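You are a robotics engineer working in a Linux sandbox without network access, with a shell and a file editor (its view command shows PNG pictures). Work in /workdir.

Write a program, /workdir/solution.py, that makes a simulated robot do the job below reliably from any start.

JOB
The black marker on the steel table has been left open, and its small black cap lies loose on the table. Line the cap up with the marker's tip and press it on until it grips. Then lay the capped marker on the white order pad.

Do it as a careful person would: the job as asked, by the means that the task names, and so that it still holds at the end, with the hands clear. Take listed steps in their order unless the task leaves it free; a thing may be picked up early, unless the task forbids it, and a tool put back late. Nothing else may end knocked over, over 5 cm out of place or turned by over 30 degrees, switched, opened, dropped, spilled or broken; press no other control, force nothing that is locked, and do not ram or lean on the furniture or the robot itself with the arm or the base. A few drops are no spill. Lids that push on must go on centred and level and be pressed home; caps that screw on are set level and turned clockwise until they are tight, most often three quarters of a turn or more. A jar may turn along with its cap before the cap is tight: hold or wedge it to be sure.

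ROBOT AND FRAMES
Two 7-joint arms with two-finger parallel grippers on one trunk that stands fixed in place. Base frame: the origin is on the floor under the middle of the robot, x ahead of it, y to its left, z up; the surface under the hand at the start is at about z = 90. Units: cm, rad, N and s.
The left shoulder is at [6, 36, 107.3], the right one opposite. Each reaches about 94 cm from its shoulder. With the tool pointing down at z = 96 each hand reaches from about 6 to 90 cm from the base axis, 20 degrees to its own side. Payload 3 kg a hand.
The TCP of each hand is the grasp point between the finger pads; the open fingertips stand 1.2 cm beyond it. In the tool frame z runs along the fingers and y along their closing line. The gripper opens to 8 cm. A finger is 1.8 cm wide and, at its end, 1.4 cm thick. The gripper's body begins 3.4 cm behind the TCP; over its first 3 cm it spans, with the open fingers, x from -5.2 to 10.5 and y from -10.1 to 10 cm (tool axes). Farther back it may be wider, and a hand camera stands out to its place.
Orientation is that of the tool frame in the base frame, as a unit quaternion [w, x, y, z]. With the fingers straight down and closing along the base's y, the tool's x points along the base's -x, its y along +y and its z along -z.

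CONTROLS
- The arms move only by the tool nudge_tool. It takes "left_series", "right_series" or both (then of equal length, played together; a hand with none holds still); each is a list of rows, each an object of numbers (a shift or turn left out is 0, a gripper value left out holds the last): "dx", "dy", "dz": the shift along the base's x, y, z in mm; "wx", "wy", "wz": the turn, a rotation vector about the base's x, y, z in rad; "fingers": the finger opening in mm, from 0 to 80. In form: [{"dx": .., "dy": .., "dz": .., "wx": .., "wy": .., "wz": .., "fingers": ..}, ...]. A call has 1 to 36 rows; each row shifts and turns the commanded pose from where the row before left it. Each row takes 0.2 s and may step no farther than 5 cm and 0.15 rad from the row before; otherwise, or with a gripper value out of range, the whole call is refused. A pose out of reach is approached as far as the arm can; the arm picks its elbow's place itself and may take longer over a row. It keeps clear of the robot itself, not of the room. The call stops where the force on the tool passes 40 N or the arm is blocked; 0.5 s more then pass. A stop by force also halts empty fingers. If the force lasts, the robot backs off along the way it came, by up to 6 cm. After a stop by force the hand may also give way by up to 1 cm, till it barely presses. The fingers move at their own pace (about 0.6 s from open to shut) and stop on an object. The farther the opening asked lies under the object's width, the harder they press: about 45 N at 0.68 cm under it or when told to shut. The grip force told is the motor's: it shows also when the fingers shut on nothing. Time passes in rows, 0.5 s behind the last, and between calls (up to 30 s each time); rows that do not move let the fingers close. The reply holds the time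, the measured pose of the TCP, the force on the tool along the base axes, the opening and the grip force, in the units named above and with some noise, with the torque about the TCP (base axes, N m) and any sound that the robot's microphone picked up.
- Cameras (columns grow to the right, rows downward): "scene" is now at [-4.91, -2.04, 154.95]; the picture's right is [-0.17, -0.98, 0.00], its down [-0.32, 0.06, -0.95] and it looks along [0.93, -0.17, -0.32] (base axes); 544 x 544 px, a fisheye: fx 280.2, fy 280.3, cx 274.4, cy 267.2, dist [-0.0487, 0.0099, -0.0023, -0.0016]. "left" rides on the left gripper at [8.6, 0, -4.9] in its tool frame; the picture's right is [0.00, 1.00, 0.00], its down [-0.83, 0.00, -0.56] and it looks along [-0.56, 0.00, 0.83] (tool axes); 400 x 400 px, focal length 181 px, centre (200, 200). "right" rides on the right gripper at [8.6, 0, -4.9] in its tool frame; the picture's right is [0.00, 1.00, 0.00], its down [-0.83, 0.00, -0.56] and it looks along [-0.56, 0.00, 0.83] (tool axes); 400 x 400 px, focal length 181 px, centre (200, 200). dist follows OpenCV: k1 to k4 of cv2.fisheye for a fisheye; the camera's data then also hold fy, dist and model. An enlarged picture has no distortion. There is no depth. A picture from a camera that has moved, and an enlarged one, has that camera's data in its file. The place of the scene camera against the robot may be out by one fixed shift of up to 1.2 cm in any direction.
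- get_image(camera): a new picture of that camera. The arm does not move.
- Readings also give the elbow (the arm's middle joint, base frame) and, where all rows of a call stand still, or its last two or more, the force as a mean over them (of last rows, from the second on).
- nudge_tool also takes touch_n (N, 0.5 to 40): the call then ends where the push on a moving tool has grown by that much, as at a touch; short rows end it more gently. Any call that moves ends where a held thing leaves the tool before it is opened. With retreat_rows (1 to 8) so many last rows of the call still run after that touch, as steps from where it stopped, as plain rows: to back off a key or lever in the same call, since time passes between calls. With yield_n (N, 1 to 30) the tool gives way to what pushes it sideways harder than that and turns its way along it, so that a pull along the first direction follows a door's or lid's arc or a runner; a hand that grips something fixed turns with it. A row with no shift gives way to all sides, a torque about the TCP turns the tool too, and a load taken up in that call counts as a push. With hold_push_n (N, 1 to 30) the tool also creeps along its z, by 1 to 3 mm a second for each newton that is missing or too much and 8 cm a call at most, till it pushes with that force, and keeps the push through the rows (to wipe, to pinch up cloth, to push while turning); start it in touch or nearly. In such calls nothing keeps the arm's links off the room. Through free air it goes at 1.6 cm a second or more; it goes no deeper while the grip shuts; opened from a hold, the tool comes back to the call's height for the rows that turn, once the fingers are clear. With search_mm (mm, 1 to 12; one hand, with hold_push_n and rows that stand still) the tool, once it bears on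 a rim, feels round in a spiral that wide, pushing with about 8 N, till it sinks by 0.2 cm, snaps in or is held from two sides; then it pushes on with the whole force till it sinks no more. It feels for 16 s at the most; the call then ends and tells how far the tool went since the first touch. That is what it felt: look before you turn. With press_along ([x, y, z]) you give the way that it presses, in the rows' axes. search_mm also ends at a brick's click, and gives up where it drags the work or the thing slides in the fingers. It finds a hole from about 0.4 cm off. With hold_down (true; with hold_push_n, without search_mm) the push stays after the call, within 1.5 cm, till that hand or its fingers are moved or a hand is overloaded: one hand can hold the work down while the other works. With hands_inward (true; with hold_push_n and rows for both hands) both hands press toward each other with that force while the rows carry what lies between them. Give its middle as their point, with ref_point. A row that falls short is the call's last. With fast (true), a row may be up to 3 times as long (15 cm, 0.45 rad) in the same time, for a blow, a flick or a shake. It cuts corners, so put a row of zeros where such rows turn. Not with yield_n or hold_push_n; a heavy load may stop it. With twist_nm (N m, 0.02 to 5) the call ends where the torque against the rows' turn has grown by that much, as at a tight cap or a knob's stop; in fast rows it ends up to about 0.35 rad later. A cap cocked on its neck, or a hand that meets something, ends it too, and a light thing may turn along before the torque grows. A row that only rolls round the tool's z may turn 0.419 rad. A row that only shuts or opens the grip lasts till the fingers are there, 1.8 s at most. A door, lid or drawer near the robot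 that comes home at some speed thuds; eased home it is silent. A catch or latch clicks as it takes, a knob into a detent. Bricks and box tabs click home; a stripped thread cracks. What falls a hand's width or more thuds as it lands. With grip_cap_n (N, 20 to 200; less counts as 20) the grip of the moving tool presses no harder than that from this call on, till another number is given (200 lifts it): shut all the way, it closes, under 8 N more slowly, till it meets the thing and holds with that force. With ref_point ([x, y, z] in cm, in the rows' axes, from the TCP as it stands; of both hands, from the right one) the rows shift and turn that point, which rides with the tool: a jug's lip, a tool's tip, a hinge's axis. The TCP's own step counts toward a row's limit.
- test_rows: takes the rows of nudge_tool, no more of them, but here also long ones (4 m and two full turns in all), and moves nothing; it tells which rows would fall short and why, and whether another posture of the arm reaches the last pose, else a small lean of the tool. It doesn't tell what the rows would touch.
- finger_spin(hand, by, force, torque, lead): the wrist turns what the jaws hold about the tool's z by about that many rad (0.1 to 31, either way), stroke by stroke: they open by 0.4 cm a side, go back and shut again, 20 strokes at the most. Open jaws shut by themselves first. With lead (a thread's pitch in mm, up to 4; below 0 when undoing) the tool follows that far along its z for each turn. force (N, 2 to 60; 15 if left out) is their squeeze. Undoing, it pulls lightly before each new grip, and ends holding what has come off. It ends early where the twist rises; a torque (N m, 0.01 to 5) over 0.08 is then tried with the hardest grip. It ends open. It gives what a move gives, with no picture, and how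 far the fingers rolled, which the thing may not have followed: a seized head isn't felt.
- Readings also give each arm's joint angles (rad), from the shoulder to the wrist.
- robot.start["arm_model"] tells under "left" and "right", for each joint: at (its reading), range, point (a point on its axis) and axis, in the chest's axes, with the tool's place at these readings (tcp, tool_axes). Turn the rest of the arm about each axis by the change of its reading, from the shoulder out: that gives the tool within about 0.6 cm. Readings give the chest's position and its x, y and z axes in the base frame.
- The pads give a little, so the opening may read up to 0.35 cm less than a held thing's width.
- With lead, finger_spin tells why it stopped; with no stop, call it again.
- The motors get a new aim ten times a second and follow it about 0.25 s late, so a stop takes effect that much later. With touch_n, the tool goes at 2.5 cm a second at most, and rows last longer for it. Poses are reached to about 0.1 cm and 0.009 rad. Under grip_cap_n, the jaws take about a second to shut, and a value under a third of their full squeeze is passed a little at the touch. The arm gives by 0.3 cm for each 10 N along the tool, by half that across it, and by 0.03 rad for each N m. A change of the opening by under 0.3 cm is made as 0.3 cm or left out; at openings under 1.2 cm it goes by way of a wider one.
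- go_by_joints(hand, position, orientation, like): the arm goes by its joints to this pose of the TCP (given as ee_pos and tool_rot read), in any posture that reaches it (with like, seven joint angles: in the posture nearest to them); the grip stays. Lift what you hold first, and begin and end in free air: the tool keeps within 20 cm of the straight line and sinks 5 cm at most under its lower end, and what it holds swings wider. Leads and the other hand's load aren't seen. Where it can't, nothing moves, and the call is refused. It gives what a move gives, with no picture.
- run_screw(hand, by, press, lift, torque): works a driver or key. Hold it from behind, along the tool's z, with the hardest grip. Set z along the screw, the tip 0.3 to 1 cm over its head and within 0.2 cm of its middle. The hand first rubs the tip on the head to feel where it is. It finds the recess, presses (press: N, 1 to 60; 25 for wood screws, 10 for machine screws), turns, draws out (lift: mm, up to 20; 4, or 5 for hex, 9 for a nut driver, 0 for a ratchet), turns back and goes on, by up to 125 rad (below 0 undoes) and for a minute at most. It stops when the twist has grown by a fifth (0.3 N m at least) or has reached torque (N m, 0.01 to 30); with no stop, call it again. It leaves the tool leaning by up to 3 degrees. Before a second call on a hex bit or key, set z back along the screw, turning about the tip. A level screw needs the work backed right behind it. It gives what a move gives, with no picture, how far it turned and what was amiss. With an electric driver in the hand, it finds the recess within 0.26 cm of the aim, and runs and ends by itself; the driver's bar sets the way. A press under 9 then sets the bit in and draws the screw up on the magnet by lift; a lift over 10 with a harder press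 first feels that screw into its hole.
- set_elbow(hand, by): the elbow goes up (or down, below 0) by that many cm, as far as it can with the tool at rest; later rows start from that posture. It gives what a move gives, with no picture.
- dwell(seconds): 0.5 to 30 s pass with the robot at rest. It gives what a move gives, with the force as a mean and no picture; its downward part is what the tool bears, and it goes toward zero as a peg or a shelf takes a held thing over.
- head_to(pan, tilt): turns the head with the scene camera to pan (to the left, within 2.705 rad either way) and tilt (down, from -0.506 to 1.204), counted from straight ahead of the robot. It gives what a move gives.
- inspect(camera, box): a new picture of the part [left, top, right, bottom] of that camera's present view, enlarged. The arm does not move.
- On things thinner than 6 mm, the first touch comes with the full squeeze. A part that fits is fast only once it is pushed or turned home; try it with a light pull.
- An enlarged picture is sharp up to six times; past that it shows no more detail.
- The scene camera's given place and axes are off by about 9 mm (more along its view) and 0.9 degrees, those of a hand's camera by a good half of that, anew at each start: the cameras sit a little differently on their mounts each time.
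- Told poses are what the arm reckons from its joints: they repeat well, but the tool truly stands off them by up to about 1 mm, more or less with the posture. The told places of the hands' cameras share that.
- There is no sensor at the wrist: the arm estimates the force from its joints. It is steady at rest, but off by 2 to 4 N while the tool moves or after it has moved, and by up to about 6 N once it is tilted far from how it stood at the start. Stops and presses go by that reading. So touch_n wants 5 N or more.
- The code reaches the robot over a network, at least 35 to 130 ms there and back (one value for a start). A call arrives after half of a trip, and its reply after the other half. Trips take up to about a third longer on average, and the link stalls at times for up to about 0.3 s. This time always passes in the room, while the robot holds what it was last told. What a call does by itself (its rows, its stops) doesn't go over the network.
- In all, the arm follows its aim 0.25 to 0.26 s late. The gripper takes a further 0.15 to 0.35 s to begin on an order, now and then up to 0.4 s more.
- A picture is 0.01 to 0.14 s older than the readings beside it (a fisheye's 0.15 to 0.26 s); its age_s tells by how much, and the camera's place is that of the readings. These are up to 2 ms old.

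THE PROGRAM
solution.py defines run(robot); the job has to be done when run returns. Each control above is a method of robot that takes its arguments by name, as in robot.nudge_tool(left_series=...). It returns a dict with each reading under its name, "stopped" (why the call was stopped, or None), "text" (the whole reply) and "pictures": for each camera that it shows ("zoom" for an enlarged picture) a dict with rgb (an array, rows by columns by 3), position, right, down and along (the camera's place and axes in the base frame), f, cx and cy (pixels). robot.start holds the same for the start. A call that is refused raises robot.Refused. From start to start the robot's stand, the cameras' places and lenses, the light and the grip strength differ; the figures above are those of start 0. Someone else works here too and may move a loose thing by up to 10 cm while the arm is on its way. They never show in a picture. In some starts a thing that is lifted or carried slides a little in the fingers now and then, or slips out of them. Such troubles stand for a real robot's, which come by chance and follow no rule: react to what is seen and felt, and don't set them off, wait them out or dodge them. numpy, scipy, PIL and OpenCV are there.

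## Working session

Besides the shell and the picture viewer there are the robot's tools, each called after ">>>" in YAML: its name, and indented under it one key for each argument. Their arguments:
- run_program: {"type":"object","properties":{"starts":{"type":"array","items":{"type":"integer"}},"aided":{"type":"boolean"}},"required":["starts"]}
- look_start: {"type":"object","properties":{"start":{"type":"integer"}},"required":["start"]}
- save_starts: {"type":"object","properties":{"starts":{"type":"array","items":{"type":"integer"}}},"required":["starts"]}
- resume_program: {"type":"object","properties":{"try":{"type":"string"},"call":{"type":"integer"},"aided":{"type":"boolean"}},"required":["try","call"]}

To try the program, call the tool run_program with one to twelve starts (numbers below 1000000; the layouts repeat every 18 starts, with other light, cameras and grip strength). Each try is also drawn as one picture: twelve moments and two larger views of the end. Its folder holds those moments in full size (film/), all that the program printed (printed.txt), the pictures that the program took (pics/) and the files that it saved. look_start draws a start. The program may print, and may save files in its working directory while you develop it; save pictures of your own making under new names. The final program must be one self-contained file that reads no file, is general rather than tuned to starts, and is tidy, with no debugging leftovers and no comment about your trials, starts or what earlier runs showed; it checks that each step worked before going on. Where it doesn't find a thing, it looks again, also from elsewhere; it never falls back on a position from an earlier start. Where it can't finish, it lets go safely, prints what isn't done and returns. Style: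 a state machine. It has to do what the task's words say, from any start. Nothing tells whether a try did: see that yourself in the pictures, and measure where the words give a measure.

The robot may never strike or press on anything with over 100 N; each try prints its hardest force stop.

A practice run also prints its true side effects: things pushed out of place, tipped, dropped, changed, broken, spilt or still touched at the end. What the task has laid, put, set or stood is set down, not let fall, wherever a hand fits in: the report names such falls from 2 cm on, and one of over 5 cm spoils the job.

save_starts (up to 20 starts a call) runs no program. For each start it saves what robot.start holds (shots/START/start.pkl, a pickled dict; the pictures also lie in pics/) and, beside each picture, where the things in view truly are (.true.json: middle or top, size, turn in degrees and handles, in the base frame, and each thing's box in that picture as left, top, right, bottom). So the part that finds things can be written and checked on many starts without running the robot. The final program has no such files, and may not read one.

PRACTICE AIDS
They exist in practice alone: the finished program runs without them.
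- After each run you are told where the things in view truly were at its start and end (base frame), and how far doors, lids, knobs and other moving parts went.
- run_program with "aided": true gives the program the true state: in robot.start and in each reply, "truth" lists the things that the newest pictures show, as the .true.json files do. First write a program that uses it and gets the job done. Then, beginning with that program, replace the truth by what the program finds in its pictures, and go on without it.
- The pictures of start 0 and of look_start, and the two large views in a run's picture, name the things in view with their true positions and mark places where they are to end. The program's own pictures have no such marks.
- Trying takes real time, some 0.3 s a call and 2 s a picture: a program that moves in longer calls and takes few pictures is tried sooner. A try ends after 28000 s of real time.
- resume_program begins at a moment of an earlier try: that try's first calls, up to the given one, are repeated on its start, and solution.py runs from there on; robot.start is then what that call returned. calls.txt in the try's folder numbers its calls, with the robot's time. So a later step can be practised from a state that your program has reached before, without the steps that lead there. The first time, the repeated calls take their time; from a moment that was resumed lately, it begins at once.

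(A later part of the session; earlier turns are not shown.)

View /workdir/v.png

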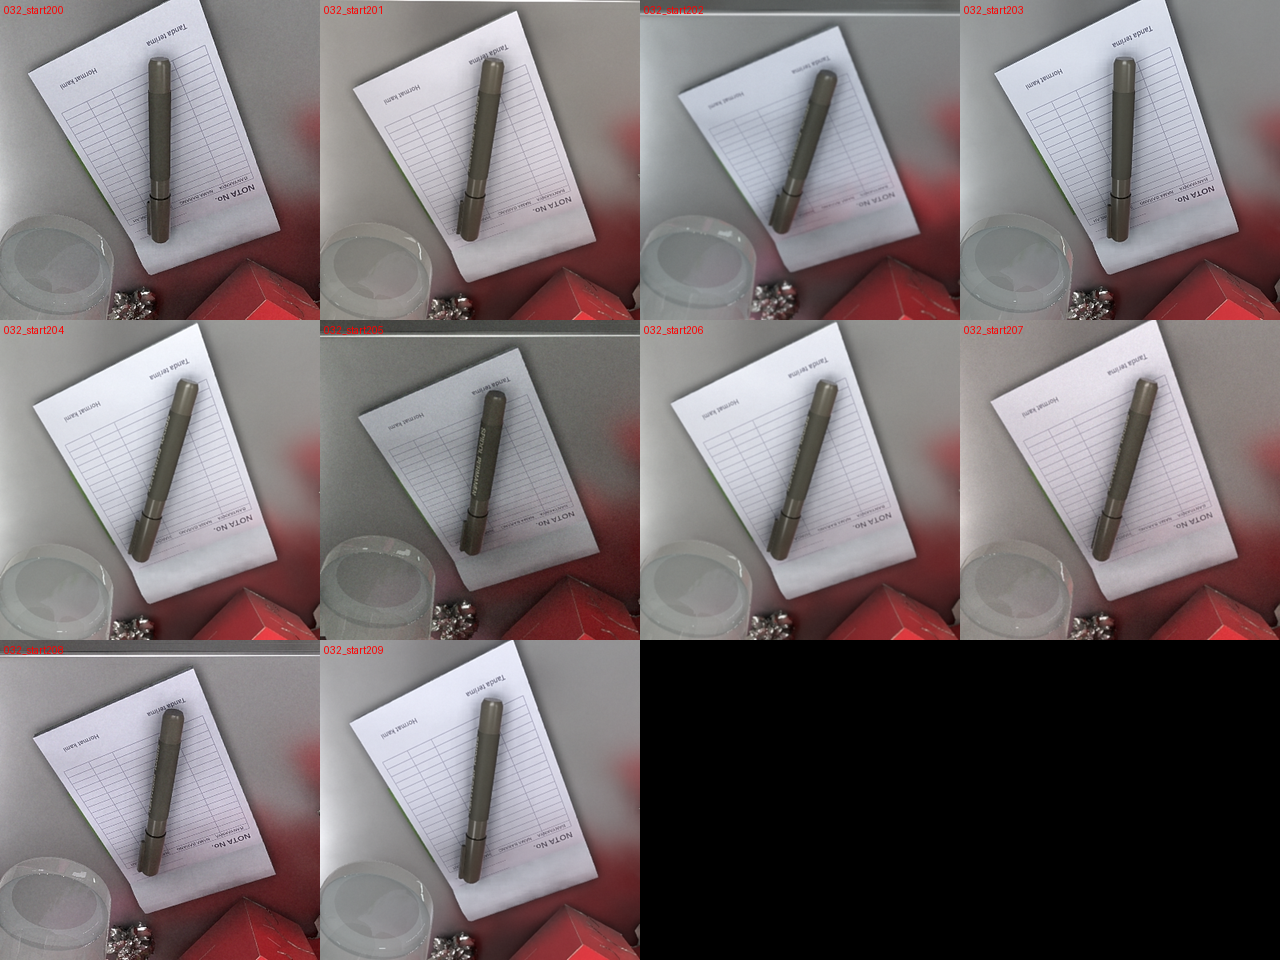

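View /workdir/runs/032_start205/film.png

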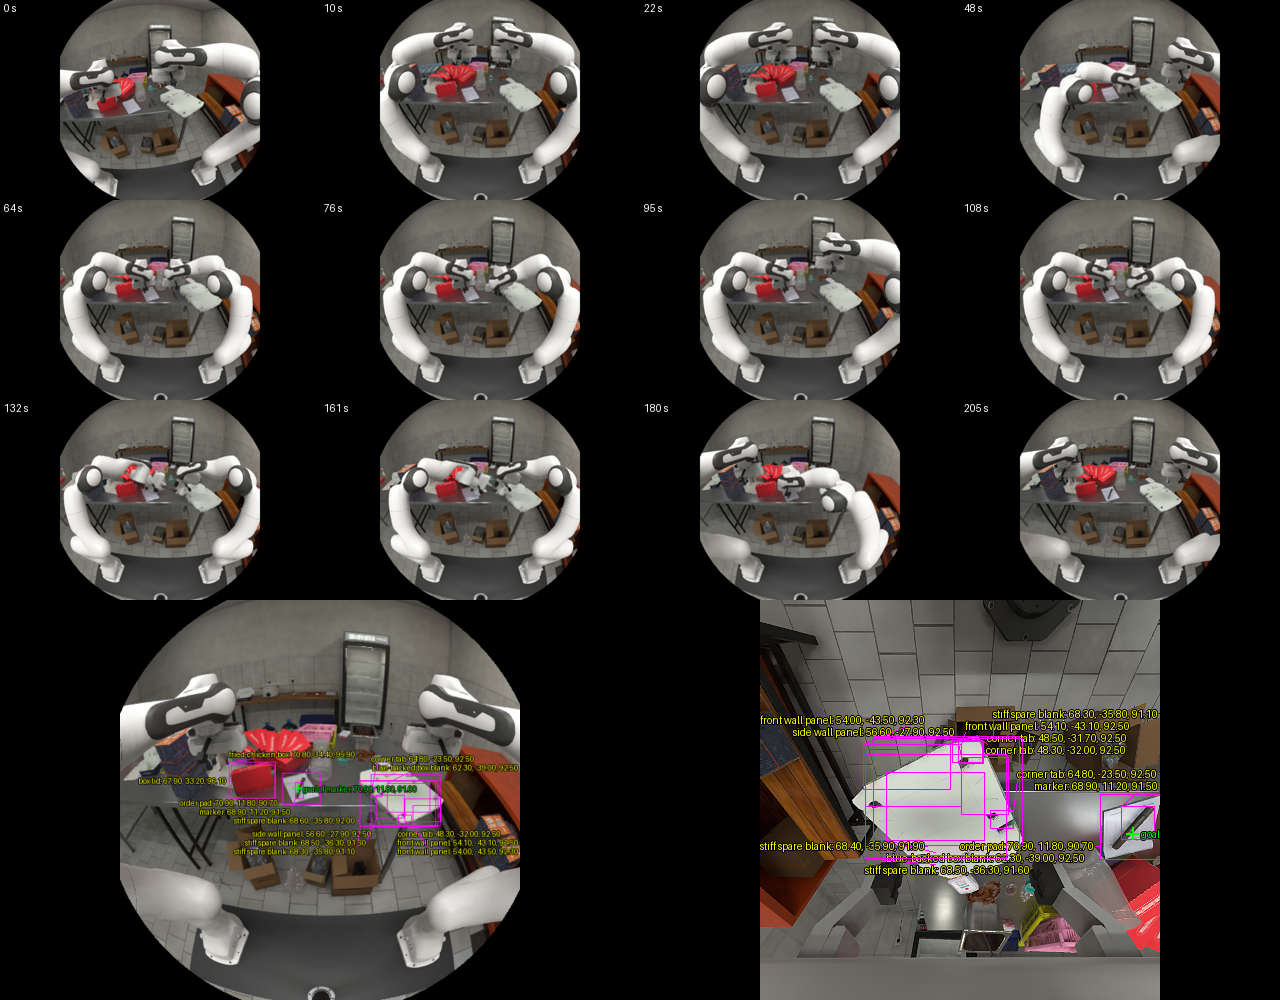

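>>> run_program:
  starts: [210,211,212,213,214,215,216,217,218,219,220,221]

```text
start 210: the program ran to its end; ended at 160 s after 140 calls; force stops 0; side effects: none; picture: runs/033_start210/film.png
truly, at the start (base frame, cm): marker middle [74.3, -9.5, 90.7], turned -78.0 degrees; order pad middle [70.8, 11.8, 90.7], turned -66.0 degrees; side wall panel middle [56.6, -27.9, 92.5], turned to -0.0 degrees (shut 80.0, open 0.0); box lid middle [67.9, 33.2, 96.1], turned to 98.4 degrees (shut 98.0, open 0.0); side wall panel middle [56.8, -27.8, 92.5], turned to -0.0 degrees (shut 80.0, open 0.0); side wall panel middle [56.5, -28.4, 92.3], turned to 0.0 degrees (shut 80.0, open 0.0); corner tab middle [48.5, -31.7, 92.5], turned to 0.0 degrees (shut 89.0, open 0.0); corner tab middle [48.3, -32.0, 92.5], turned to 0.0 degrees (shut 89.0, open 0.0); corner tab middle [48.7, -32.1, 92.4], turned to 0.0 degrees (shut 89.0, open 0.0); corner tab middle [48.2, -32.5, 92.3], turned to 0.0 degrees (shut 89.0, open 0.0); corner tab middle [64.8, -23.5, 92.5], turned to 0.0 degrees (shut 89.0, open 0.0); fried-chicken box middle [70.8, 34.4, 95.9], turned -67.0 degrees; bottle cap middle [80.9, 1.7, 108.5], turned -70.0 degrees; marker cap middle [67.1, -6.0, 92.1], turned -90.0 degrees; blue-backed box blank middle [62.3, -39.0, 92.5], turned -63.0 degrees; lid side flap middle [72.7, -19.8, 92.5], turned to -0.0 degrees (shut 101.0, open 0.0)
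truly, at the end (base frame, cm): marker middle [68.7, 11.1, 91.5], turned -101.0 degrees; order pad middle [70.9, 11.8, 90.7], turned -66.0 degrees; corner tab middle [48.3, -32.0, 92.5], turned to 0.0 degrees (shut 89.0, open 0.0); corner tab middle [48.5, -31.7, 92.5], turned to 0.0 degrees (shut 89.0, open 0.0); corner tab middle [48.2, -32.5, 92.3], turned to 0.0 degrees (shut 89.0, open 0.0); side wall panel middle [56.6, -27.9, 92.5], turned to -0.0 degrees (shut 80.0, open 0.0); side wall panel middle [56.8, -27.8, 92.5], turned to -0.0 degrees (shut 80.0, open 0.0); front wall panel middle [54.1, -43.1, 92.5], turned to 0.0 degrees (shut 83.0, open 0.0); front wall panel middle [54.0, -43.5, 92.3], turned to 0.0 degrees (shut 83.0, open 0.0); box lid middle [67.9, 33.2, 96.1], turned to 98.4 degrees (shut 98.0, open 0.0); blue-backed box blank middle [62.3, -39.0, 92.5], turned -63.0 degrees; corner tab middle [64.8, -23.5, 92.5], turned to 0.0 degrees (shut 89.0, open 0.0); fried-chicken box middle [70.8, 34.4, 95.9], turned -67.0 degrees; stiff spare blank middle [68.4, -35.9, 91.9], turned -62.0 degrees; stiff spare blank middle [68.6, -35.8, 92.0], turned -61.0 degrees; stiff spare blank middle [68.5, -36.3, 91.6], turned -64.0 degrees
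truly, parts that move: side wall panel turns from 80 (shut) to 0 (open) degrees: -0 at the start, -0 to -0 on the way, -0 at the end; box lid turns from 98 (shut) to 0 (open) degrees: 98.4 at the start, 98.4 to 98.4 on the way, 98.4 at the end; side wall panel turns from 80 (shut) to 0 (open) degrees: -0 at the start, -0 to -0 on the way, -0 at the end; side wall panel turns from 80 (shut) to 0 (open) degrees: 0 at the start, 0 to 0 on the way, 0 at the end; corner tab turns from 89 (shut) to 0 (open) degrees: 0 at the start, 0 to 0 on the way, 0 at the end; corner tab turns from 89 (shut) to 0 (open) degrees: 0 at the start, 0 to 0 on the way, 0 at the end; corner tab turns from 89 (shut) to 0 (open) degrees: 0 at the start, 0 to 0 on the way, 0 at the end; corner tab turns from 89 (shut) to 0 (open) degrees: 0 at the start, 0 to 0 on the way, 0 at the end
The capped marker lies on the order pad.

start 211: the program ran to its end; ended at 168 s after 148 calls; force stops 0; side effects: none; picture: runs/033_start211/film.png
truly, at the start (base frame, cm): marker middle [69.3, -9.5, 90.7], turned -78.0 degrees; order pad middle [65.8, 11.8, 90.7], turned -66.0 degrees; corner tab middle [59.8, -23.5, 92.5], turned to 0.0 degrees (shut 89.0, open 0.0); corner tab middle [60.0, -23.5, 92.5], turned to -0.0 degrees (shut 89.0, open 0.0); side wall panel middle [51.8, -27.8, 92.5], turned to -0.0 degrees (shut 80.0, open 0.0); side wall panel middle [51.6, -27.9, 92.5], turned to -0.0 degrees (shut 80.0, open 0.0); side wall panel middle [51.5, -28.4, 92.3], turned to 0.0 degrees (shut 80.0, open 0.0); box lid middle [62.9, 33.2, 96.1], turned to 98.4 degrees (shut 98.0, open 0.0); lid side flap middle [67.7, -19.8, 92.5], turned to -0.0 degrees (shut 101.0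, open 0.0); corner tab middle [43.5, -31.7, 92.5], turned to 0.0 degrees (shut 89.0, open 0.0); corner tab middle [43.7, -32.1, 92.4], turned to 0.0 degrees (shut 89.0, open 0.0); corner tab middle [43.3, -32.0, 92.5], turned to 0.0 degrees (shut 89.0, open 0.0); marker cap middle [62.1, -6.0, 92.1], turned -90.0 degrees; back wall panel middle [65.4, -34.8, 92.5], turned to -0.1 degrees (shut 83.0, open 0.0); corner tab middle [43.2, -32.5, 92.3], turned to 0.0 degrees (shut 89.0, open 0.0); fried-chicken box middle [65.8, 34.4, 95.9], turned -67.0 degrees
truly, at the end (base frame, cm): marker middle [65.0, 11.5, 91.5], turned -88.0 degrees; order pad middle [66.0, 11.9, 90.7], turned -66.0 degrees; corner tab middle [43.3, -32.0, 92.5], turned to 0.0 degrees (shut 89.0, open 0.0); corner tab middle [43.5, -31.7, 92.5], turned to 0.0 degrees (shut 89.0, open 0.0); corner tab middle [43.7, -32.1, 92.4], turned to 0.0 degrees (shut 89.0, open 0.0); corner tab middle [43.2, -32.5, 92.3], turned to 0.0 degrees (shut 89.0, open 0.0); side wall panel middle [51.6, -27.9, 92.5], turned to -0.0 degrees (shut 80.0, open 0.0); side wall panel middle [51.8, -27.8, 92.5], turned to -0.0 degrees (shut 80.0, open 0.0); box lid middle [62.9, 33.2, 96.1], turned to 98.4 degrees (shut 98.0, open 0.0); front wall panel middle [49.1, -43.1, 92.5], turned to 0.0 degrees (shut 83.0, open 0.0); front wall panel middle [49.0, -43.5, 92.3], turned to 0.0 degrees (shut 83.0, open 0.0); blue-backed box blank middle [57.3, -39.0, 92.5], turned -63.0 degrees; fried-chicken box middle [65.8, 34.4, 95.9], turned -67.0 degrees; corner tab middle [59.8, -23.5, 92.5], turned to 0.0 degrees (shut 89.0, open 0.0); stiff spare blank middle [63.6, -36.1, 92.2], turned -62.0 degrees; stiff spare blank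 middle [63.4, -35.9, 91.9], turned -62.0 degrees
truly, parts that move: corner tab turns from 89 (shut) to 0 (open) degrees: 0 at the start, 0 to 0 on the way, 0 at the end; corner tab turns from 89 (shut) to 0 (open) degrees: -0 at the start, -0 to -0 on the way, -0 at the end; side wall panel turns from 80 (shut) to 0 (open) degrees: -0 at the start, -0 to -0 on the way, -0 at the end; side wall panel turns from 80 (shut) to 0 (open) degrees: -0 at the start, -0 to -0 on the way, -0 at the end; side wall panel turns from 80 (shut) to 0 (open) degrees: 0 at the start, 0 to 0 on the way, 0 at the end; box lid turns from 98 (shut) to 0 (open) degrees: 98.4 at the start, 98.4 to 98.4 on the way, 98.4 at the end; lid side flap turns from 101 (shut) to 0 (open) degrees: -0 at the start, -0 to -0 on the way, -0 at the end; corner tab turns from 89 (shut) to 0 (open) degrees: 0 at the start, 0 to 0 on the way, 0 at the end
The capped marker lies on the order pad.

start 212: the program ran to its end; ended at 173 s after 150 calls; force stops 0; side effects: none; picture: runs/033_start212/film.png
truly, at the start (base frame, cm): marker middle [69.3, -9.5, 90.7], turned -78.0 degrees; order pad middle [65.8, 11.8, 90.7], turned -66.0 degrees; box lid middle [62.9, 33.2, 96.1], turned to 98.4 degrees (shut 98.0, open 0.0); fried-chicken box middle [65.8, 34.4, 95.9], turned -67.0 degrees; corner tab middle [59.8, -23.5, 92.5], turned to 0.0 degrees (shut 89.0, open 0.0); corner tab middle [60.0, -23.5, 92.5], turned to -0.0 degrees (shut 89.0, open 0.0); fried-chicken box middle [80.4, 40.0, 98.2], turned 54.0 degrees; lid side flap middle [67.7, -19.8, 92.5], turned to -0.0 degrees (shut 101.0, open 0.0); lid side flap middle [67.6, -20.1, 92.3], turned to 0.0 degrees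 (shut 101.0, open 0.0); side wall panel middle [51.8, -27.8, 92.5], turned to -0.0 degrees (shut 80.0, open 0.0); side wall panel middle [52.1, -28.1, 92.4], turned to -0.0 degrees (shut 80.0, open 0.0); side wall panel middle [51.6, -27.9, 92.5], turned to -0.0 degrees (shut 80.0, open 0.0); side wall panel middle [51.5, -28.4, 92.3], turned to 0.0 degrees (shut 80.0, open 0.0); back wall panel middle [65.4, -34.8, 92.5], turned to -0.1 degrees (shut 83.0, open 0.0); stiff spare blank middle [63.6, -36.1, 92.2], turned -62.0 degrees; stiff spare blank middle [63.6, -35.8, 92.0], turned -61.0 degrees
truly, at the end (base frame, cm): marker middle [64.8, 11.6, 91.5], turned 75.0 degrees; order pad middle [65.9, 11.8, 90.7], turned -66.0 degrees; corner tab middle [43.3, -32.0, 92.5], turned to 0.0 degrees (shut 89.0, open 0.0); corner tab middle [43.5, -31.7, 92.5], turned to 0.0 degrees (shut 89.0, open 0.0); corner tab middle [43.2, -32.5, 92.3], turned to 0.0 degrees (shut 89.0, open 0.0); side wall panel middle [51.6, -27.9, 92.5], turned to -0.0 degrees (shut 80.0, open 0.0); side wall panel middle [51.8, -27.8, 92.5], turned to -0.0 degrees (shut 80.0, open 0.0); box lid middle [62.9, 33.2, 96.1], turned to 98.4 degrees (shut 98.0, open 0.0); front wall panel middle [49.1, -43.1, 92.5], turned to 0.0 degrees (shut 83.0, open 0.0); front wall panel middle [49.0, -43.5, 92.3], turned to 0.0 degrees (shut 83.0, open 0.0); blue-backed box blank middle [57.3, -39.0, 92.5], turned -63.0 degrees; fried-chicken box middle [65.8, 34.4, 95.9], turned -67.0 degrees; corner tab middle [59.8, -23.5, 92.5], turned to 0.0 degrees (shut 89.0, open 0.0); stiff spare blank middle [63.4, -35.9, 91.9], turned -62.0 degrees; stiff spare blank middle [63.6, -35.8, 92.0], turned -61.0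 degrees; lid side flap middle [68.5, 25.8, 96.5], turned to 99.4 degrees (shut 104.0, open 0.0)
truly, parts that move: box lid turns from 98 (shut) to 0 (open) degrees: 98.4 at the start, 98.4 to 98.4 on the way, 98.4 at the end; corner tab turns from 89 (shut) to 0 (open) degrees: 0 at the start, 0 to 0 on the way, 0 at the end; corner tab turns from 89 (shut) to 0 (open) degrees: -0 at the start, -0 to -0 on the way, -0 at the end; lid side flap turns from 101 (shut) to 0 (open) degrees: -0 at the start, -0 to -0 on the way, 0 at the end; lid side flap turns from 101 (shut) to 0 (open) degrees: 0 at the start, 0 to 0 on the way, 0 at the end; side wall panel turns from 80 (shut) to 0 (open) degrees: -0 at the start, -0 to -0 on the way, -0 at the end; side wall panel turns from 80 (shut) to 0 (open) degrees: -0 at the start, -0 to -0 on the way, -0 at the end; side wall panel turns from 80 (shut) to 0 (open) degrees: -0 at the start, -0 to -0 on the way, -0 at the end
The capped marker lies on the order pad.

start 213: the program ran to its end; ended at 161 s after 137 calls; force stops 0; side effects: none; picture: runs/033_start213/film.png
truly, at the start (base frame, cm): marker middle [69.3, -9.5, 90.7], turned -78.0 degrees; order pad middle [65.8, 11.8, 90.7], turned -66.0 degrees; side wall panel middle [51.6, -27.9, 92.5], turned to -0.0 degrees (shut 80.0, open 0.0); side wall panel middle [51.8, -27.8, 92.5], turned to -0.0 degrees (shut 80.0, open 0.0); side wall panel middle [51.7, -28.2, 92.3], turned to -0.0 degrees (shut 80.0, open 0.0); side wall panel middle [51.5, -28.4, 92.3], turned to 0.0 degrees (shut 80.0, open 0.0); corner tab middle [59.8, -23.5, 92.5], turned to 0.0 degrees (shut 89.0, open 0.0); corner tab middle [60.0, -23.5, 92.5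], turned to -0.0 degrees (shut 89.0, open 0.0); corner tab middle [43.5, -31.7, 92.5], turned to 0.0 degrees (shut 89.0, open 0.0); corner tab middle [43.7, -32.1, 92.4], turned to 0.0 degrees (shut 89.0, open 0.0); corner tab middle [43.3, -32.0, 92.5], turned to 0.0 degrees (shut 89.0, open 0.0); corner tab middle [43.2, -32.5, 92.3], turned to 0.0 degrees (shut 89.0, open 0.0); blue-backed box blank middle [57.3, -39.0, 92.5], turned -63.0 degrees; stiff spare blank middle [63.4, -35.9, 91.9], turned -62.0 degrees; stiff spare blank middle [63.6, -36.1, 92.2], turned -62.0 degrees; stiff spare blank middle [63.6, -35.8, 92.0], turned -61.0 degrees
truly, at the end (base frame, cm): marker middle [65.0, 11.5, 91.5], turned -93.0 degrees; order pad middle [65.8, 11.8, 90.7], turned -66.0 degrees; corner tab middle [43.3, -32.0, 92.5], turned to 0.0 degrees (shut 89.0, open 0.0); corner tab middle [43.5, -31.7, 92.5], turned to 0.0 degrees (shut 89.0, open 0.0); corner tab middle [43.2, -32.5, 92.3], turned to 0.0 degrees (shut 89.0, open 0.0); side wall panel middle [51.6, -27.9, 92.5], turned to -0.0 degrees (shut 80.0, open 0.0); side wall panel middle [51.8, -27.8, 92.5], turned to -0.0 degrees (shut 80.0, open 0.0); box lid middle [62.9, 33.2, 96.1], turned to 98.4 degrees (shut 98.0, open 0.0); front wall panel middle [49.1, -43.1, 92.5], turned to 0.0 degrees (shut 83.0, open 0.0); front wall panel middle [49.0, -43.5, 92.3], turned to 0.0 degrees (shut 83.0, open 0.0); blue-backed box blank middle [57.3, -39.0, 92.5], turned -63.0 degrees; fried-chicken box middle [65.8, 34.4, 95.9], turned -67.0 degrees; corner tab middle [59.8, -23.5, 92.5], turned to 0.0 degrees (shut 89.0, open 0.0); stiff spare blank middle [63.6, -36.1, 92.2], turned -62.0 degrees; stiff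 spare blank middle [63.4, -35.9, 91.9], turned -62.0 degrees; stiff spare blank middle [63.6, -35.8, 92.0], turned -61.0 degrees
truly, parts that move: side wall panel turns from 80 (shut) to 0 (open) degrees: -0 at the start, -0 to -0 on the way, -0 at the end; side wall panel turns from 80 (shut) to 0 (open) degrees: -0 at the start, -0 to -0 on the way, -0 at the end; side wall panel turns from 80 (shut) to 0 (open) degrees: -0 at the start, -0 to -0 on the way, -0 at the end; side wall panel turns from 80 (shut) to 0 (open) degrees: 0 at the start, 0 to 0 on the way, 0 at the end; corner tab turns from 89 (shut) to 0 (open) degrees: 0 at the start, 0 to 0 on the way, 0 at the end; corner tab turns from 89 (shut) to 0 (open) degrees: -0 at the start, -0 to -0 on the way, -0 at the end; corner tab turns from 89 (shut) to 0 (open) degrees: 0 at the start, 0 to 0 on the way, 0 at the end; corner tab turns from 89 (shut) to 0 (open) degrees: 0 at the start, 0 to 0 on the way, 0 at the end
The capped marker lies on the order pad.

start 214: the program ran to its end; ended at 161 s after 144 calls; force stops 0; side effects: none; picture: runs/033_start214/film.png
truly, at the start (base frame, cm): marker middle [69.3, -9.5, 90.7], turned -78.0 degrees; order pad middle [65.8, 11.8, 90.7], turned -66.0 degrees; box lid middle [62.9, 33.2, 96.1], turned to 98.4 degrees (shut 98.0, open 0.0); corner tab middle [59.8, -23.5, 92.5], turned to 0.0 degrees (shut 89.0, open 0.0); corner tab middle [60.3, -23.7, 92.4], turned to -0.0 degrees (shut 89.0, open 0.0); corner tab middle [60.0, -23.4, 92.5], turned to -0.0 degrees (shut 89.0, open 0.0); corner tab middle [59.9, -24.0, 92.3], turned to -0.0 degrees (shut 89.0, open 0.0); corner tab middle [59.6, -23.9, 92.3],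 turned to 0.0 degrees (shut 89.0, open 0.0); fried-chicken box middle [65.8, 34.4, 95.9], turned -67.0 degrees; lid side flap middle [67.8, -19.8, 92.5], turned to -0.0 degrees (shut 101.0, open 0.0); lid side flap middle [68.0, -20.4, 92.3], turned to -0.0 degrees (shut 101.0, open 0.0); lid side flap middle [67.6, -20.1, 92.3], turned to 0.0 degrees (shut 101.0, open 0.0); back wall panel middle [65.4, -34.8, 92.5], turned to -0.1 degrees (shut 83.0, open 0.0); back wall panel middle [65.9, -35.1, 92.4], turned to -0.1 degrees (shut 83.0, open 0.0); stiff spare blank middle [63.6, -35.8, 92.0], turned -61.0 degrees; stiff spare blank middle [63.4, -35.8, 91.9], turned -62.0 degrees
truly, at the end (base frame, cm): marker middle [63.7, 11.5, 91.5], turned -97.0 degrees; order pad middle [65.8, 11.8, 90.7], turned -66.0 degrees; corner tab middle [43.3, -32.0, 92.5], turned to 0.0 degrees (shut 89.0, open 0.0); corner tab middle [43.5, -31.7, 92.5], turned to 0.0 degrees (shut 89.0, open 0.0); corner tab middle [43.2, -32.5, 92.3], turned to 0.0 degrees (shut 89.0, open 0.0); side wall panel middle [51.6, -27.9, 92.5], turned to -0.0 degrees (shut 80.0, open 0.0); side wall panel middle [51.8, -27.8, 92.5], turned to -0.0 degrees (shut 80.0, open 0.0); box lid middle [62.9, 33.2, 96.1], turned to 98.4 degrees (shut 98.0, open 0.0); front wall panel middle [49.1, -43.1, 92.5], turned to 0.0 degrees (shut 83.0, open 0.0); front wall panel middle [49.0, -43.4, 92.3], turned to 0.0 degrees (shut 83.0, open 0.0); blue-backed box blank middle [57.3, -39.0, 92.5], turned -63.0 degrees; fried-chicken box middle [65.8, 34.4, 95.9], turned -67.0 degrees; corner tab middle [59.8, -23.5, 92.5], turned to 0.0 degrees (shut 89.0, open 0.0); stiff spare blank middle [63.4, -35.8, 91.9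], turned -62.0 degrees; stiff spare blank middle [63.6, -35.8, 92.0], turned -61.0 degrees; lid side flap middle [68.5, 25.8, 96.5], turned to 99.4 degrees (shut 104.0, open 0.0)
truly, parts that move: box lid turns from 98 (shut) to 0 (open) degrees: 98.4 at the start, 98.4 to 98.4 on the way, 98.4 at the end; corner tab turns from 89 (shut) to 0 (open) degrees: 0 at the start, 0 to 0 on the way, 0 at the end; corner tab turns from 89 (shut) to 0 (open) degrees: -0 at the start, -0 to -0 on the way, -0 at the end; corner tab turns from 89 (shut) to 0 (open) degrees: -0 at the start, -0 to -0 on the way, -0 at the end; corner tab turns from 89 (shut) to 0 (open) degrees: -0 at the start, -0 to -0 on the way, -0 at the end; corner tab turns from 89 (shut) to 0 (open) degrees: 0 at the start, 0 to 0 on the way, 0 at the end; lid side flap turns from 101 (shut) to 0 (open) degrees: -0 at the start, -0 to -0 on the way, -0 at the end; lid side flap turns from 101 (shut) to 0 (open) degrees: -0 at the start, -0 to -0 on the way, -0 at the end
The capped marker lies on the order pad.

start 215: the program ran to its end; ended at 158 s after 136 calls; force stops 0; side effects: none; picture: runs/033_start215/film.png
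truly, at the start (base frame, cm): marker middle [69.3, -9.5, 90.7], turned -78.0 degrees; order pad middle [65.8, 11.8, 90.7], turned -66.0 degrees; box lid middle [62.9, 33.2, 96.1], turned to 98.4 degrees (shut 98.0, open 0.0); fried-chicken box middle [65.8, 34.4, 95.9], turned -67.0 degrees; corner tab middle [59.8, -23.5, 92.5], turned to 0.0 degrees (shut 89.0, open 0.0); corner tab middle [60.0, -23.5, 92.5], turned to -0.0 degrees (shut 89.0, open 0.0); side wall panel middle [51.8, -27.8, 92.5], turned to -0.0 degrees (shut 80.0, open 0.0); side wall panel middle [51.6, -27.9, 92.5], turned to -0.0 degrees (shut 80.0, open 0.0); side wall panel middle [51.5, -28.4, 92.3], turned to 0.0 degrees (shut 80.0, open 0.0); lid side flap middle [67.7, -19.8, 92.5], turned to -0.0 degrees (shut 101.0, open 0.0); lid side flap middle [67.6, -20.1, 92.3], turned to 0.0 degrees (shut 101.0, open 0.0); back wall panel middle [65.4, -34.8, 92.5], turned to -0.1 degrees (shut 83.0, open 0.0); stiff spare blank middle [63.6, -35.8, 92.0], turned -61.0 degrees; stiff spare blank middle [63.4, -35.9, 91.9], turned -62.0 degrees; stiff spare blank middle [63.7, -35.9, 91.8], turned -64.0 degrees; corner tab middle [43.5, -31.7, 92.5], turned to 0.0 degrees (shut 89.0, open 0.0)
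truly, at the end (base frame, cm): marker middle [64.4, 11.2, 91.5], turned -96.0 degrees; order pad middle [65.9, 11.8, 90.7], turned -66.0 degrees; corner tab middle [43.3, -32.0, 92.5], turned to 0.0 degrees (shut 89.0, open 0.0); corner tab middle [43.5, -31.7, 92.5], turned to 0.0 degrees (shut 89.0, open 0.0); corner tab middle [43.2, -32.5, 92.3], turned to 0.0 degrees (shut 89.0, open 0.0); side wall panel middle [51.6, -27.9, 92.5], turned to -0.0 degrees (shut 80.0, open 0.0); side wall panel middle [51.8, -27.8, 92.5], turned to -0.0 degrees (shut 80.0, open 0.0); box lid middle [62.9, 33.2, 96.1], turned to 98.4 degrees (shut 98.0, open 0.0); front wall panel middle [49.1, -43.1, 92.5], turned to 0.0 degrees (shut 83.0, open 0.0); front wall panel middle [49.0, -43.5, 92.3], turned to 0.0 degrees (shut 83.0, open 0.0); blue-backed box blank middle [57.3, -39.0, 92.5], turned -63.0 degrees; fried-chicken box middle [65.8, 34.4, 95.9], turned -67.0 degrees; corner tab middle [59.8, -23.5, 92.5], turned to 0.0 degrees (shut 89.0, open 0.0); stiff spare blank middle [63.4, -35.9, 91.9], turned -62.0 degrees; stiff spare blank middle [63.6, -35.8, 92.0], turned -61.0 degrees; lid side flap middle [68.5, 25.8, 96.5], turned to 99.4 degrees (shut 104.0, open 0.0)
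truly, parts that move: box lid turns from 98 (shut) to 0 (open) degrees: 98.4 at the start, 98.4 to 98.4 on the way, 98.4 at the end; corner tab turns from 89 (shut) to 0 (open) degrees: 0 at the start, 0 to 0 on the way, 0 at the end; corner tab turns from 89 (shut) to 0 (open) degrees: -0 at the start, -0 to -0 on the way, -0 at the end; side wall panel turns from 80 (shut) to 0 (open) degrees: -0 at the start, -0 to -0 on the way, -0 at the end; side wall panel turns from 80 (shut) to 0 (open) degrees: -0 at the start, -0 to -0 on the way, -0 at the end; side wall panel turns from 80 (shut) to 0 (open) degrees: 0 at the start, 0 to 0 on the way, 0 at the end; lid side flap turns from 101 (shut) to 0 (open) degrees: -0 at the start, -0 to -0 on the way, -0 at the end; lid side flap turns from 101 (shut) to 0 (open) degrees: 0 at the start, 0 to 0 on the way, 0 at the end
The capped marker lies on the order pad.

start 216: the program ran to its end; ended at 151 s after 141 calls; force stops 0; side effects: none; picture: runs/033_start216/film.png
truly, at the start (base frame, cm): marker middle [69.3, -14.5, 90.7], turned -78.0 degrees; order pad middle [65.8, 6.8, 90.7], turned -66.0 degrees; box lid middle [62.9, 28.2, 96.1], turned to 98.4 degrees (shut 98.0, open 0.0); fried-chicken box middle [65.8, 29.4, 95.9], turned -67.0 degrees; corner tab middle [59.8, -28.5, 92.5], turned to 0.0 degrees (shut 89.0, open 0.0); side wall panel middle [51.6, -32.9, 92.5], turned to -0.0 degrees (shut 80.0, open 0.0); corner tab middle [60.0, -28.4, 92.5], turned to -0.0 degrees (shut 89.0, open 0.0); side wall panel middle [51.8, -32.8, 92.5], turned to -0.0 degrees (shut 80.0, open 0.0); side wall panel middle [51.5, -33.4, 92.3], turned to 0.0 degrees (shut 80.0, open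 0.0); fried-chicken box middle [80.4, 35.0, 98.2], turned 54.0 degrees; lid side flap middle [67.8, -24.8, 92.5], turned to -0.0 degrees (shut 101.0, open 0.0); corner tab middle [43.5, -36.7, 92.5], turned to 0.0 degrees (shut 89.0, open 0.0); corner tab middle [43.7, -37.1, 92.4], turned to 0.0 degrees (shut 89.0, open 0.0); corner tab middle [43.3, -37.0, 92.5], turned to 0.0 degrees (shut 89.0, open 0.0); fried-chicken box middle [79.9, 43.5, 98.7], turned 80.0 degrees; corner tab middle [43.2, -37.5, 92.3], turned to 0.0 degrees (shut 89.0, open 0.0)
truly, at the end (base frame, cm): marker middle [63.9, 6.3, 91.5], turned -102.0 degrees; order pad middle [65.8, 6.8, 90.7], turned -66.0 degrees; corner tab middle [43.3, -37.0, 92.5], turned to 0.0 degrees (shut 89.0, open 0.0); corner tab middle [43.5, -36.7, 92.5], turned to 0.0 degrees (shut 89.0, open 0.0); corner tab middle [43.7, -37.1, 92.4], turned to 0.0 degrees (shut 89.0, open 0.0); side wall panel middle [51.6, -32.9, 92.5], turned to -0.0 degrees (shut 80.0, open 0.0); side wall panel middle [51.8, -32.8, 92.5], turned to -0.0 degrees (shut 80.0, open 0.0); corner tab middle [43.2, -37.5, 92.3], turned to 0.0 degrees (shut 89.0, open 0.0); box lid middle [62.9, 28.2, 96.1], turned to 98.4 degrees (shut 98.0, open 0.0); corner tab middle [59.8, -28.5, 92.5], turned to 0.0 degrees (shut 89.0, open 0.0); front wall panel middle [49.1, -48.1, 92.5], turned to 0.0 degrees (shut 83.0, open 0.0); blue-backed box blank middle [57.3, -44.0, 92.5], turned -63.0 degrees; fried-chicken box middle [65.8, 29.4, 95.9], turned -67.0 degrees; front wall panel middle [49.0, -48.4, 92.3], turned to 0.0 degrees (shut 83.0, open 0.0); stiff spare blank middle [63.4, -40.8, 91.9], turned -62.0 degrees; stiff spare blank middle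 [63.6, -40.8, 92.0], turned -61.0 degrees
truly, parts that move: box lid turns from 98 (shut) to 0 (open) degrees: 98.4 at the start, 98.4 to 98.4 on the way, 98.4 at the end; corner tab turns from 89 (shut) to 0 (open) degrees: 0 at the start, 0 to 0 on the way, 0 at the end; side wall panel turns from 80 (shut) to 0 (open) degrees: -0 at the start, -0 to -0 on the way, -0 at the end; corner tab turns from 89 (shut) to 0 (open) degrees: -0 at the start, -0 to -0 on the way, -0 at the end; side wall panel turns from 80 (shut) to 0 (open) degrees: -0 at the start, -0 to -0 on the way, -0 at the end; side wall panel turns from 80 (shut) to 0 (open) degrees: 0 at the start, 0 to 0 on the way, 0 at the end; lid side flap turns from 101 (shut) to 0 (open) degrees: -0 at the start, -0 to -0 on the way, -0 at the end; corner tab turns from 89 (shut) to 0 (open) degrees: 0 at the start, 0 to 0 on the way, 0 at the end
The capped marker lies on the order pad.

start 217: the program ran to its end; ended at 151 s after 134 calls; force stops 0; side effects: none; picture: runs/033_start217/film.png
truly, at the start (base frame, cm): marker middle [74.3, -9.5, 90.7], turned -78.0 degrees; order pad middle [70.8, 11.8, 90.7], turned -66.0 degrees; corner tab middle [64.8, -23.5, 92.5], turned to 0.0 degrees (shut 89.0, open 0.0); corner tab middle [65.0, -23.5, 92.5], turned to -0.0 degrees (shut 89.0, open 0.0); side wall panel middle [56.8, -27.8, 92.5], turned to -0.0 degrees (shut 80.0, open 0.0); side wall panel middle [56.6, -27.9, 92.5], turned to -0.0 degrees (shut 80.0, open 0.0); side wall panel middle [56.5, -28.4, 92.3], turned to 0.0 degrees (shut 80.0, open 0.0); box lid middle [67.9, 33.2, 96.1], turned to 98.4 degrees (shut 98.0, open 0.0); lid side flap middle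 [72.7, -19.8, 92.5], turned to -0.0 degrees (shut 101.0, open 0.0); lid side flap middle [72.6, -20.1, 92.3], turned to 0.0 degrees (shut 101.0, open 0.0); fried-chicken box middle [70.8, 34.4, 95.9], turned -67.0 degrees; corner tab middle [48.5, -31.7, 92.5], turned to 0.0 degrees (shut 89.0, open 0.0); bottle cap middle [80.9, 1.7, 108.5], turned -70.0 degrees; corner tab middle [48.7, -32.1, 92.4], turned to 0.0 degrees (shut 89.0, open 0.0); corner tab middle [48.3, -32.0, 92.5], turned to 0.0 degrees (shut 89.0, open 0.0); marker cap middle [67.1, -6.0, 92.1], turned -90.0 degrees
truly, at the end (base frame, cm): marker middle [68.8, 11.3, 91.5], turned -95.0 degrees; order pad middle [70.9, 11.8, 90.7], turned -66.0 degrees; corner tab middle [48.3, -32.0, 92.5], turned to 0.0 degrees (shut 89.0, open 0.0); corner tab middle [48.5, -31.7, 92.5], turned to 0.0 degrees (shut 89.0, open 0.0); corner tab middle [48.2, -32.5, 92.3], turned to 0.0 degrees (shut 89.0, open 0.0); side wall panel middle [56.6, -27.9, 92.5], turned to -0.0 degrees (shut 80.0, open 0.0); side wall panel middle [56.8, -27.8, 92.5], turned to -0.0 degrees (shut 80.0, open 0.0); front wall panel middle [54.1, -43.1, 92.5], turned to 0.0 degrees (shut 83.0, open 0.0); front wall panel middle [54.0, -43.5, 92.3], turned to 0.0 degrees (shut 83.0, open 0.0); box lid middle [67.9, 33.2, 96.1], turned to 98.4 degrees (shut 98.0, open 0.0); blue-backed box blank middle [62.3, -39.0, 92.5], turned -63.0 degrees; corner tab middle [64.8, -23.5, 92.5], turned to 0.0 degrees (shut 89.0, open 0.0); fried-chicken box middle [70.8, 34.4, 95.9], turned -67.0 degrees; stiff spare blank middle [68.4, -35.9, 91.9], turned -62.0 degrees; stiff spare blank middle [68.6, -35.8, 92.0], turned -61.0 degrees; stiff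 spare blank middle [68.5, -36.3, 91.6], turned -64.0 degrees
truly, parts that move: corner tab turns from 89 (shut) to 0 (open) degrees: 0 at the start, 0 to 0 on the way, 0 at the end; corner tab turns from 89 (shut) to 0 (open) degrees: -0 at the start, -0 to -0 on the way, -0 at the end; side wall panel turns from 80 (shut) to 0 (open) degrees: -0 at the start, -0 to -0 on the way, -0 at the end; side wall panel turns from 80 (shut) to 0 (open) degrees: -0 at the start, -0 to -0 on the way, -0 at the end; side wall panel turns from 80 (shut) to 0 (open) degrees: 0 at the start, 0 to 0 on the way, 0 at the end; box lid turns from 98 (shut) to 0 (open) degrees: 98.4 at the start, 98.4 to 98.4 on the way, 98.4 at the end; lid side flap turns from 101 (shut) to 0 (open) degrees: -0 at the start, -0 to -0 on the way, -0 at the end; lid side flap turns from 101 (shut) to 0 (open) degrees: 0 at the start, 0 to 0 on the way, 0 at the end
The capped marker lies on the order pad.

start 218: the program ran to its end; ended at 160 s after 148 calls; force stops 0; side effects: none; picture: runs/033_start218/film.png
truly, at the start (base frame, cm): marker middle [69.3, -9.5, 90.7], turned -78.0 degrees; order pad middle [65.8, 11.8, 90.7], turned -66.0 degrees; corner tab middle [59.8, -23.5, 92.5], turned to 0.0 degrees (shut 89.0, open 0.0); corner tab middle [60.0, -23.5, 92.5], turned to -0.0 degrees (shut 89.0, open 0.0); corner tab middle [60.3, -23.8, 92.4], turned to -0.0 degrees (shut 89.0, open 0.0); corner tab middle [59.9, -24.0, 92.3], turned to -0.0 degrees (shut 89.0, open 0.0); corner tab middle [59.6, -23.9, 92.3], turned to 0.0 degrees (shut 89.0, open 0.0); lid side flap middle [67.7, -19.8, 92.5], turned to -0.0 degrees (shut 101.0, open 0.0); lid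 side flap middle [67.6, -20.1, 92.3], turned to 0.0 degrees (shut 101.0, open 0.0); lid side flap middle [68.0, -20.4, 92.3], turned to -0.0 degrees (shut 101.0, open 0.0); side wall panel middle [51.8, -27.8, 92.5], turned to -0.0 degrees (shut 80.0, open 0.0); side wall panel middle [52.1, -28.1, 92.4], turned to -0.0 degrees (shut 80.0, open 0.0); side wall panel middle [51.6, -27.9, 92.5], turned to -0.0 degrees (shut 80.0, open 0.0); back wall panel middle [65.4, -34.8, 92.5], turned to -0.1 degrees (shut 83.0, open 0.0); stiff spare blank middle [63.6, -35.8, 92.0], turned -61.0 degrees; stiff spare blank middle [63.4, -35.9, 91.9], turned -62.0 degrees
truly, at the end (base frame, cm): marker middle [64.9, 11.5, 91.5], turned -86.0 degrees; order pad middle [65.8, 11.8, 90.7], turned -66.0 degrees; corner tab middle [43.3, -32.0, 92.5], turned to 0.0 degrees (shut 89.0, open 0.0); corner tab middle [43.5, -31.7, 92.5], turned to 0.0 degrees (shut 89.0, open 0.0); corner tab middle [43.7, -32.1, 92.4], turned to 0.0 degrees (shut 89.0, open 0.0); corner tab middle [43.2, -32.5, 92.3], turned to 0.0 degrees (shut 89.0, open 0.0); side wall panel middle [51.6, -27.9, 92.5], turned to -0.0 degrees (shut 80.0, open 0.0); side wall panel middle [51.8, -27.8, 92.5], turned to -0.0 degrees (shut 80.0, open 0.0); box lid middle [62.9, 33.2, 96.1], turned to 98.4 degrees (shut 98.0, open 0.0); front wall panel middle [49.1, -43.1, 92.5], turned to 0.0 degrees (shut 83.0, open 0.0); front wall panel middle [49.0, -43.5, 92.3], turned to 0.0 degrees (shut 83.0, open 0.0); blue-backed box blank middle [57.3, -39.0, 92.5], turned -63.0 degrees; fried-chicken box middle [65.8, 34.4, 95.9], turned -67.0 degrees; corner tab middle [59.8, -23.5, 92.5], turned to 0.0 degrees (shut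 89.0, open 0.0); stiff spare blank middle [63.4, -35.9, 91.9], turned -62.0 degrees; stiff spare blank middle [63.6, -35.8, 92.0], turned -61.0 degrees
truly, parts that move: corner tab turns from 89 (shut) to 0 (open) degrees: 0 at the start, 0 to 0 on the way, 0 at the end; corner tab turns from 89 (shut) to 0 (open) degrees: -0 at the start, -0 to -0 on the way, -0 at the end; corner tab turns from 89 (shut) to 0 (open) degrees: -0 at the start, -0 to -0 on the way, -0 at the end; corner tab turns from 89 (shut) to 0 (open) degrees: -0 at the start, -0 to -0 on the way, -0 at the end; corner tab turns from 89 (shut) to 0 (open) degrees: 0 at the start, 0 to 0 on the way, 0 at the end; lid side flap turns from 101 (shut) to 0 (open) degrees: -0 at the start, -0 to -0 on the way, -0 at the end; lid side flap turns from 101 (shut) to 0 (open) degrees: 0 at the start, 0 to 0 on the way, 0 at the end; lid side flap turns from 101 (shut) to 0 (open) degrees: -0 at the start, -0 to -0 on the way, -0 at the end
The capped marker lies on the order pad.

start 219: the program ran to its end; ended at 149 s after 154 calls; force stops 0; side effects: none; picture: runs/033_start219/film.png
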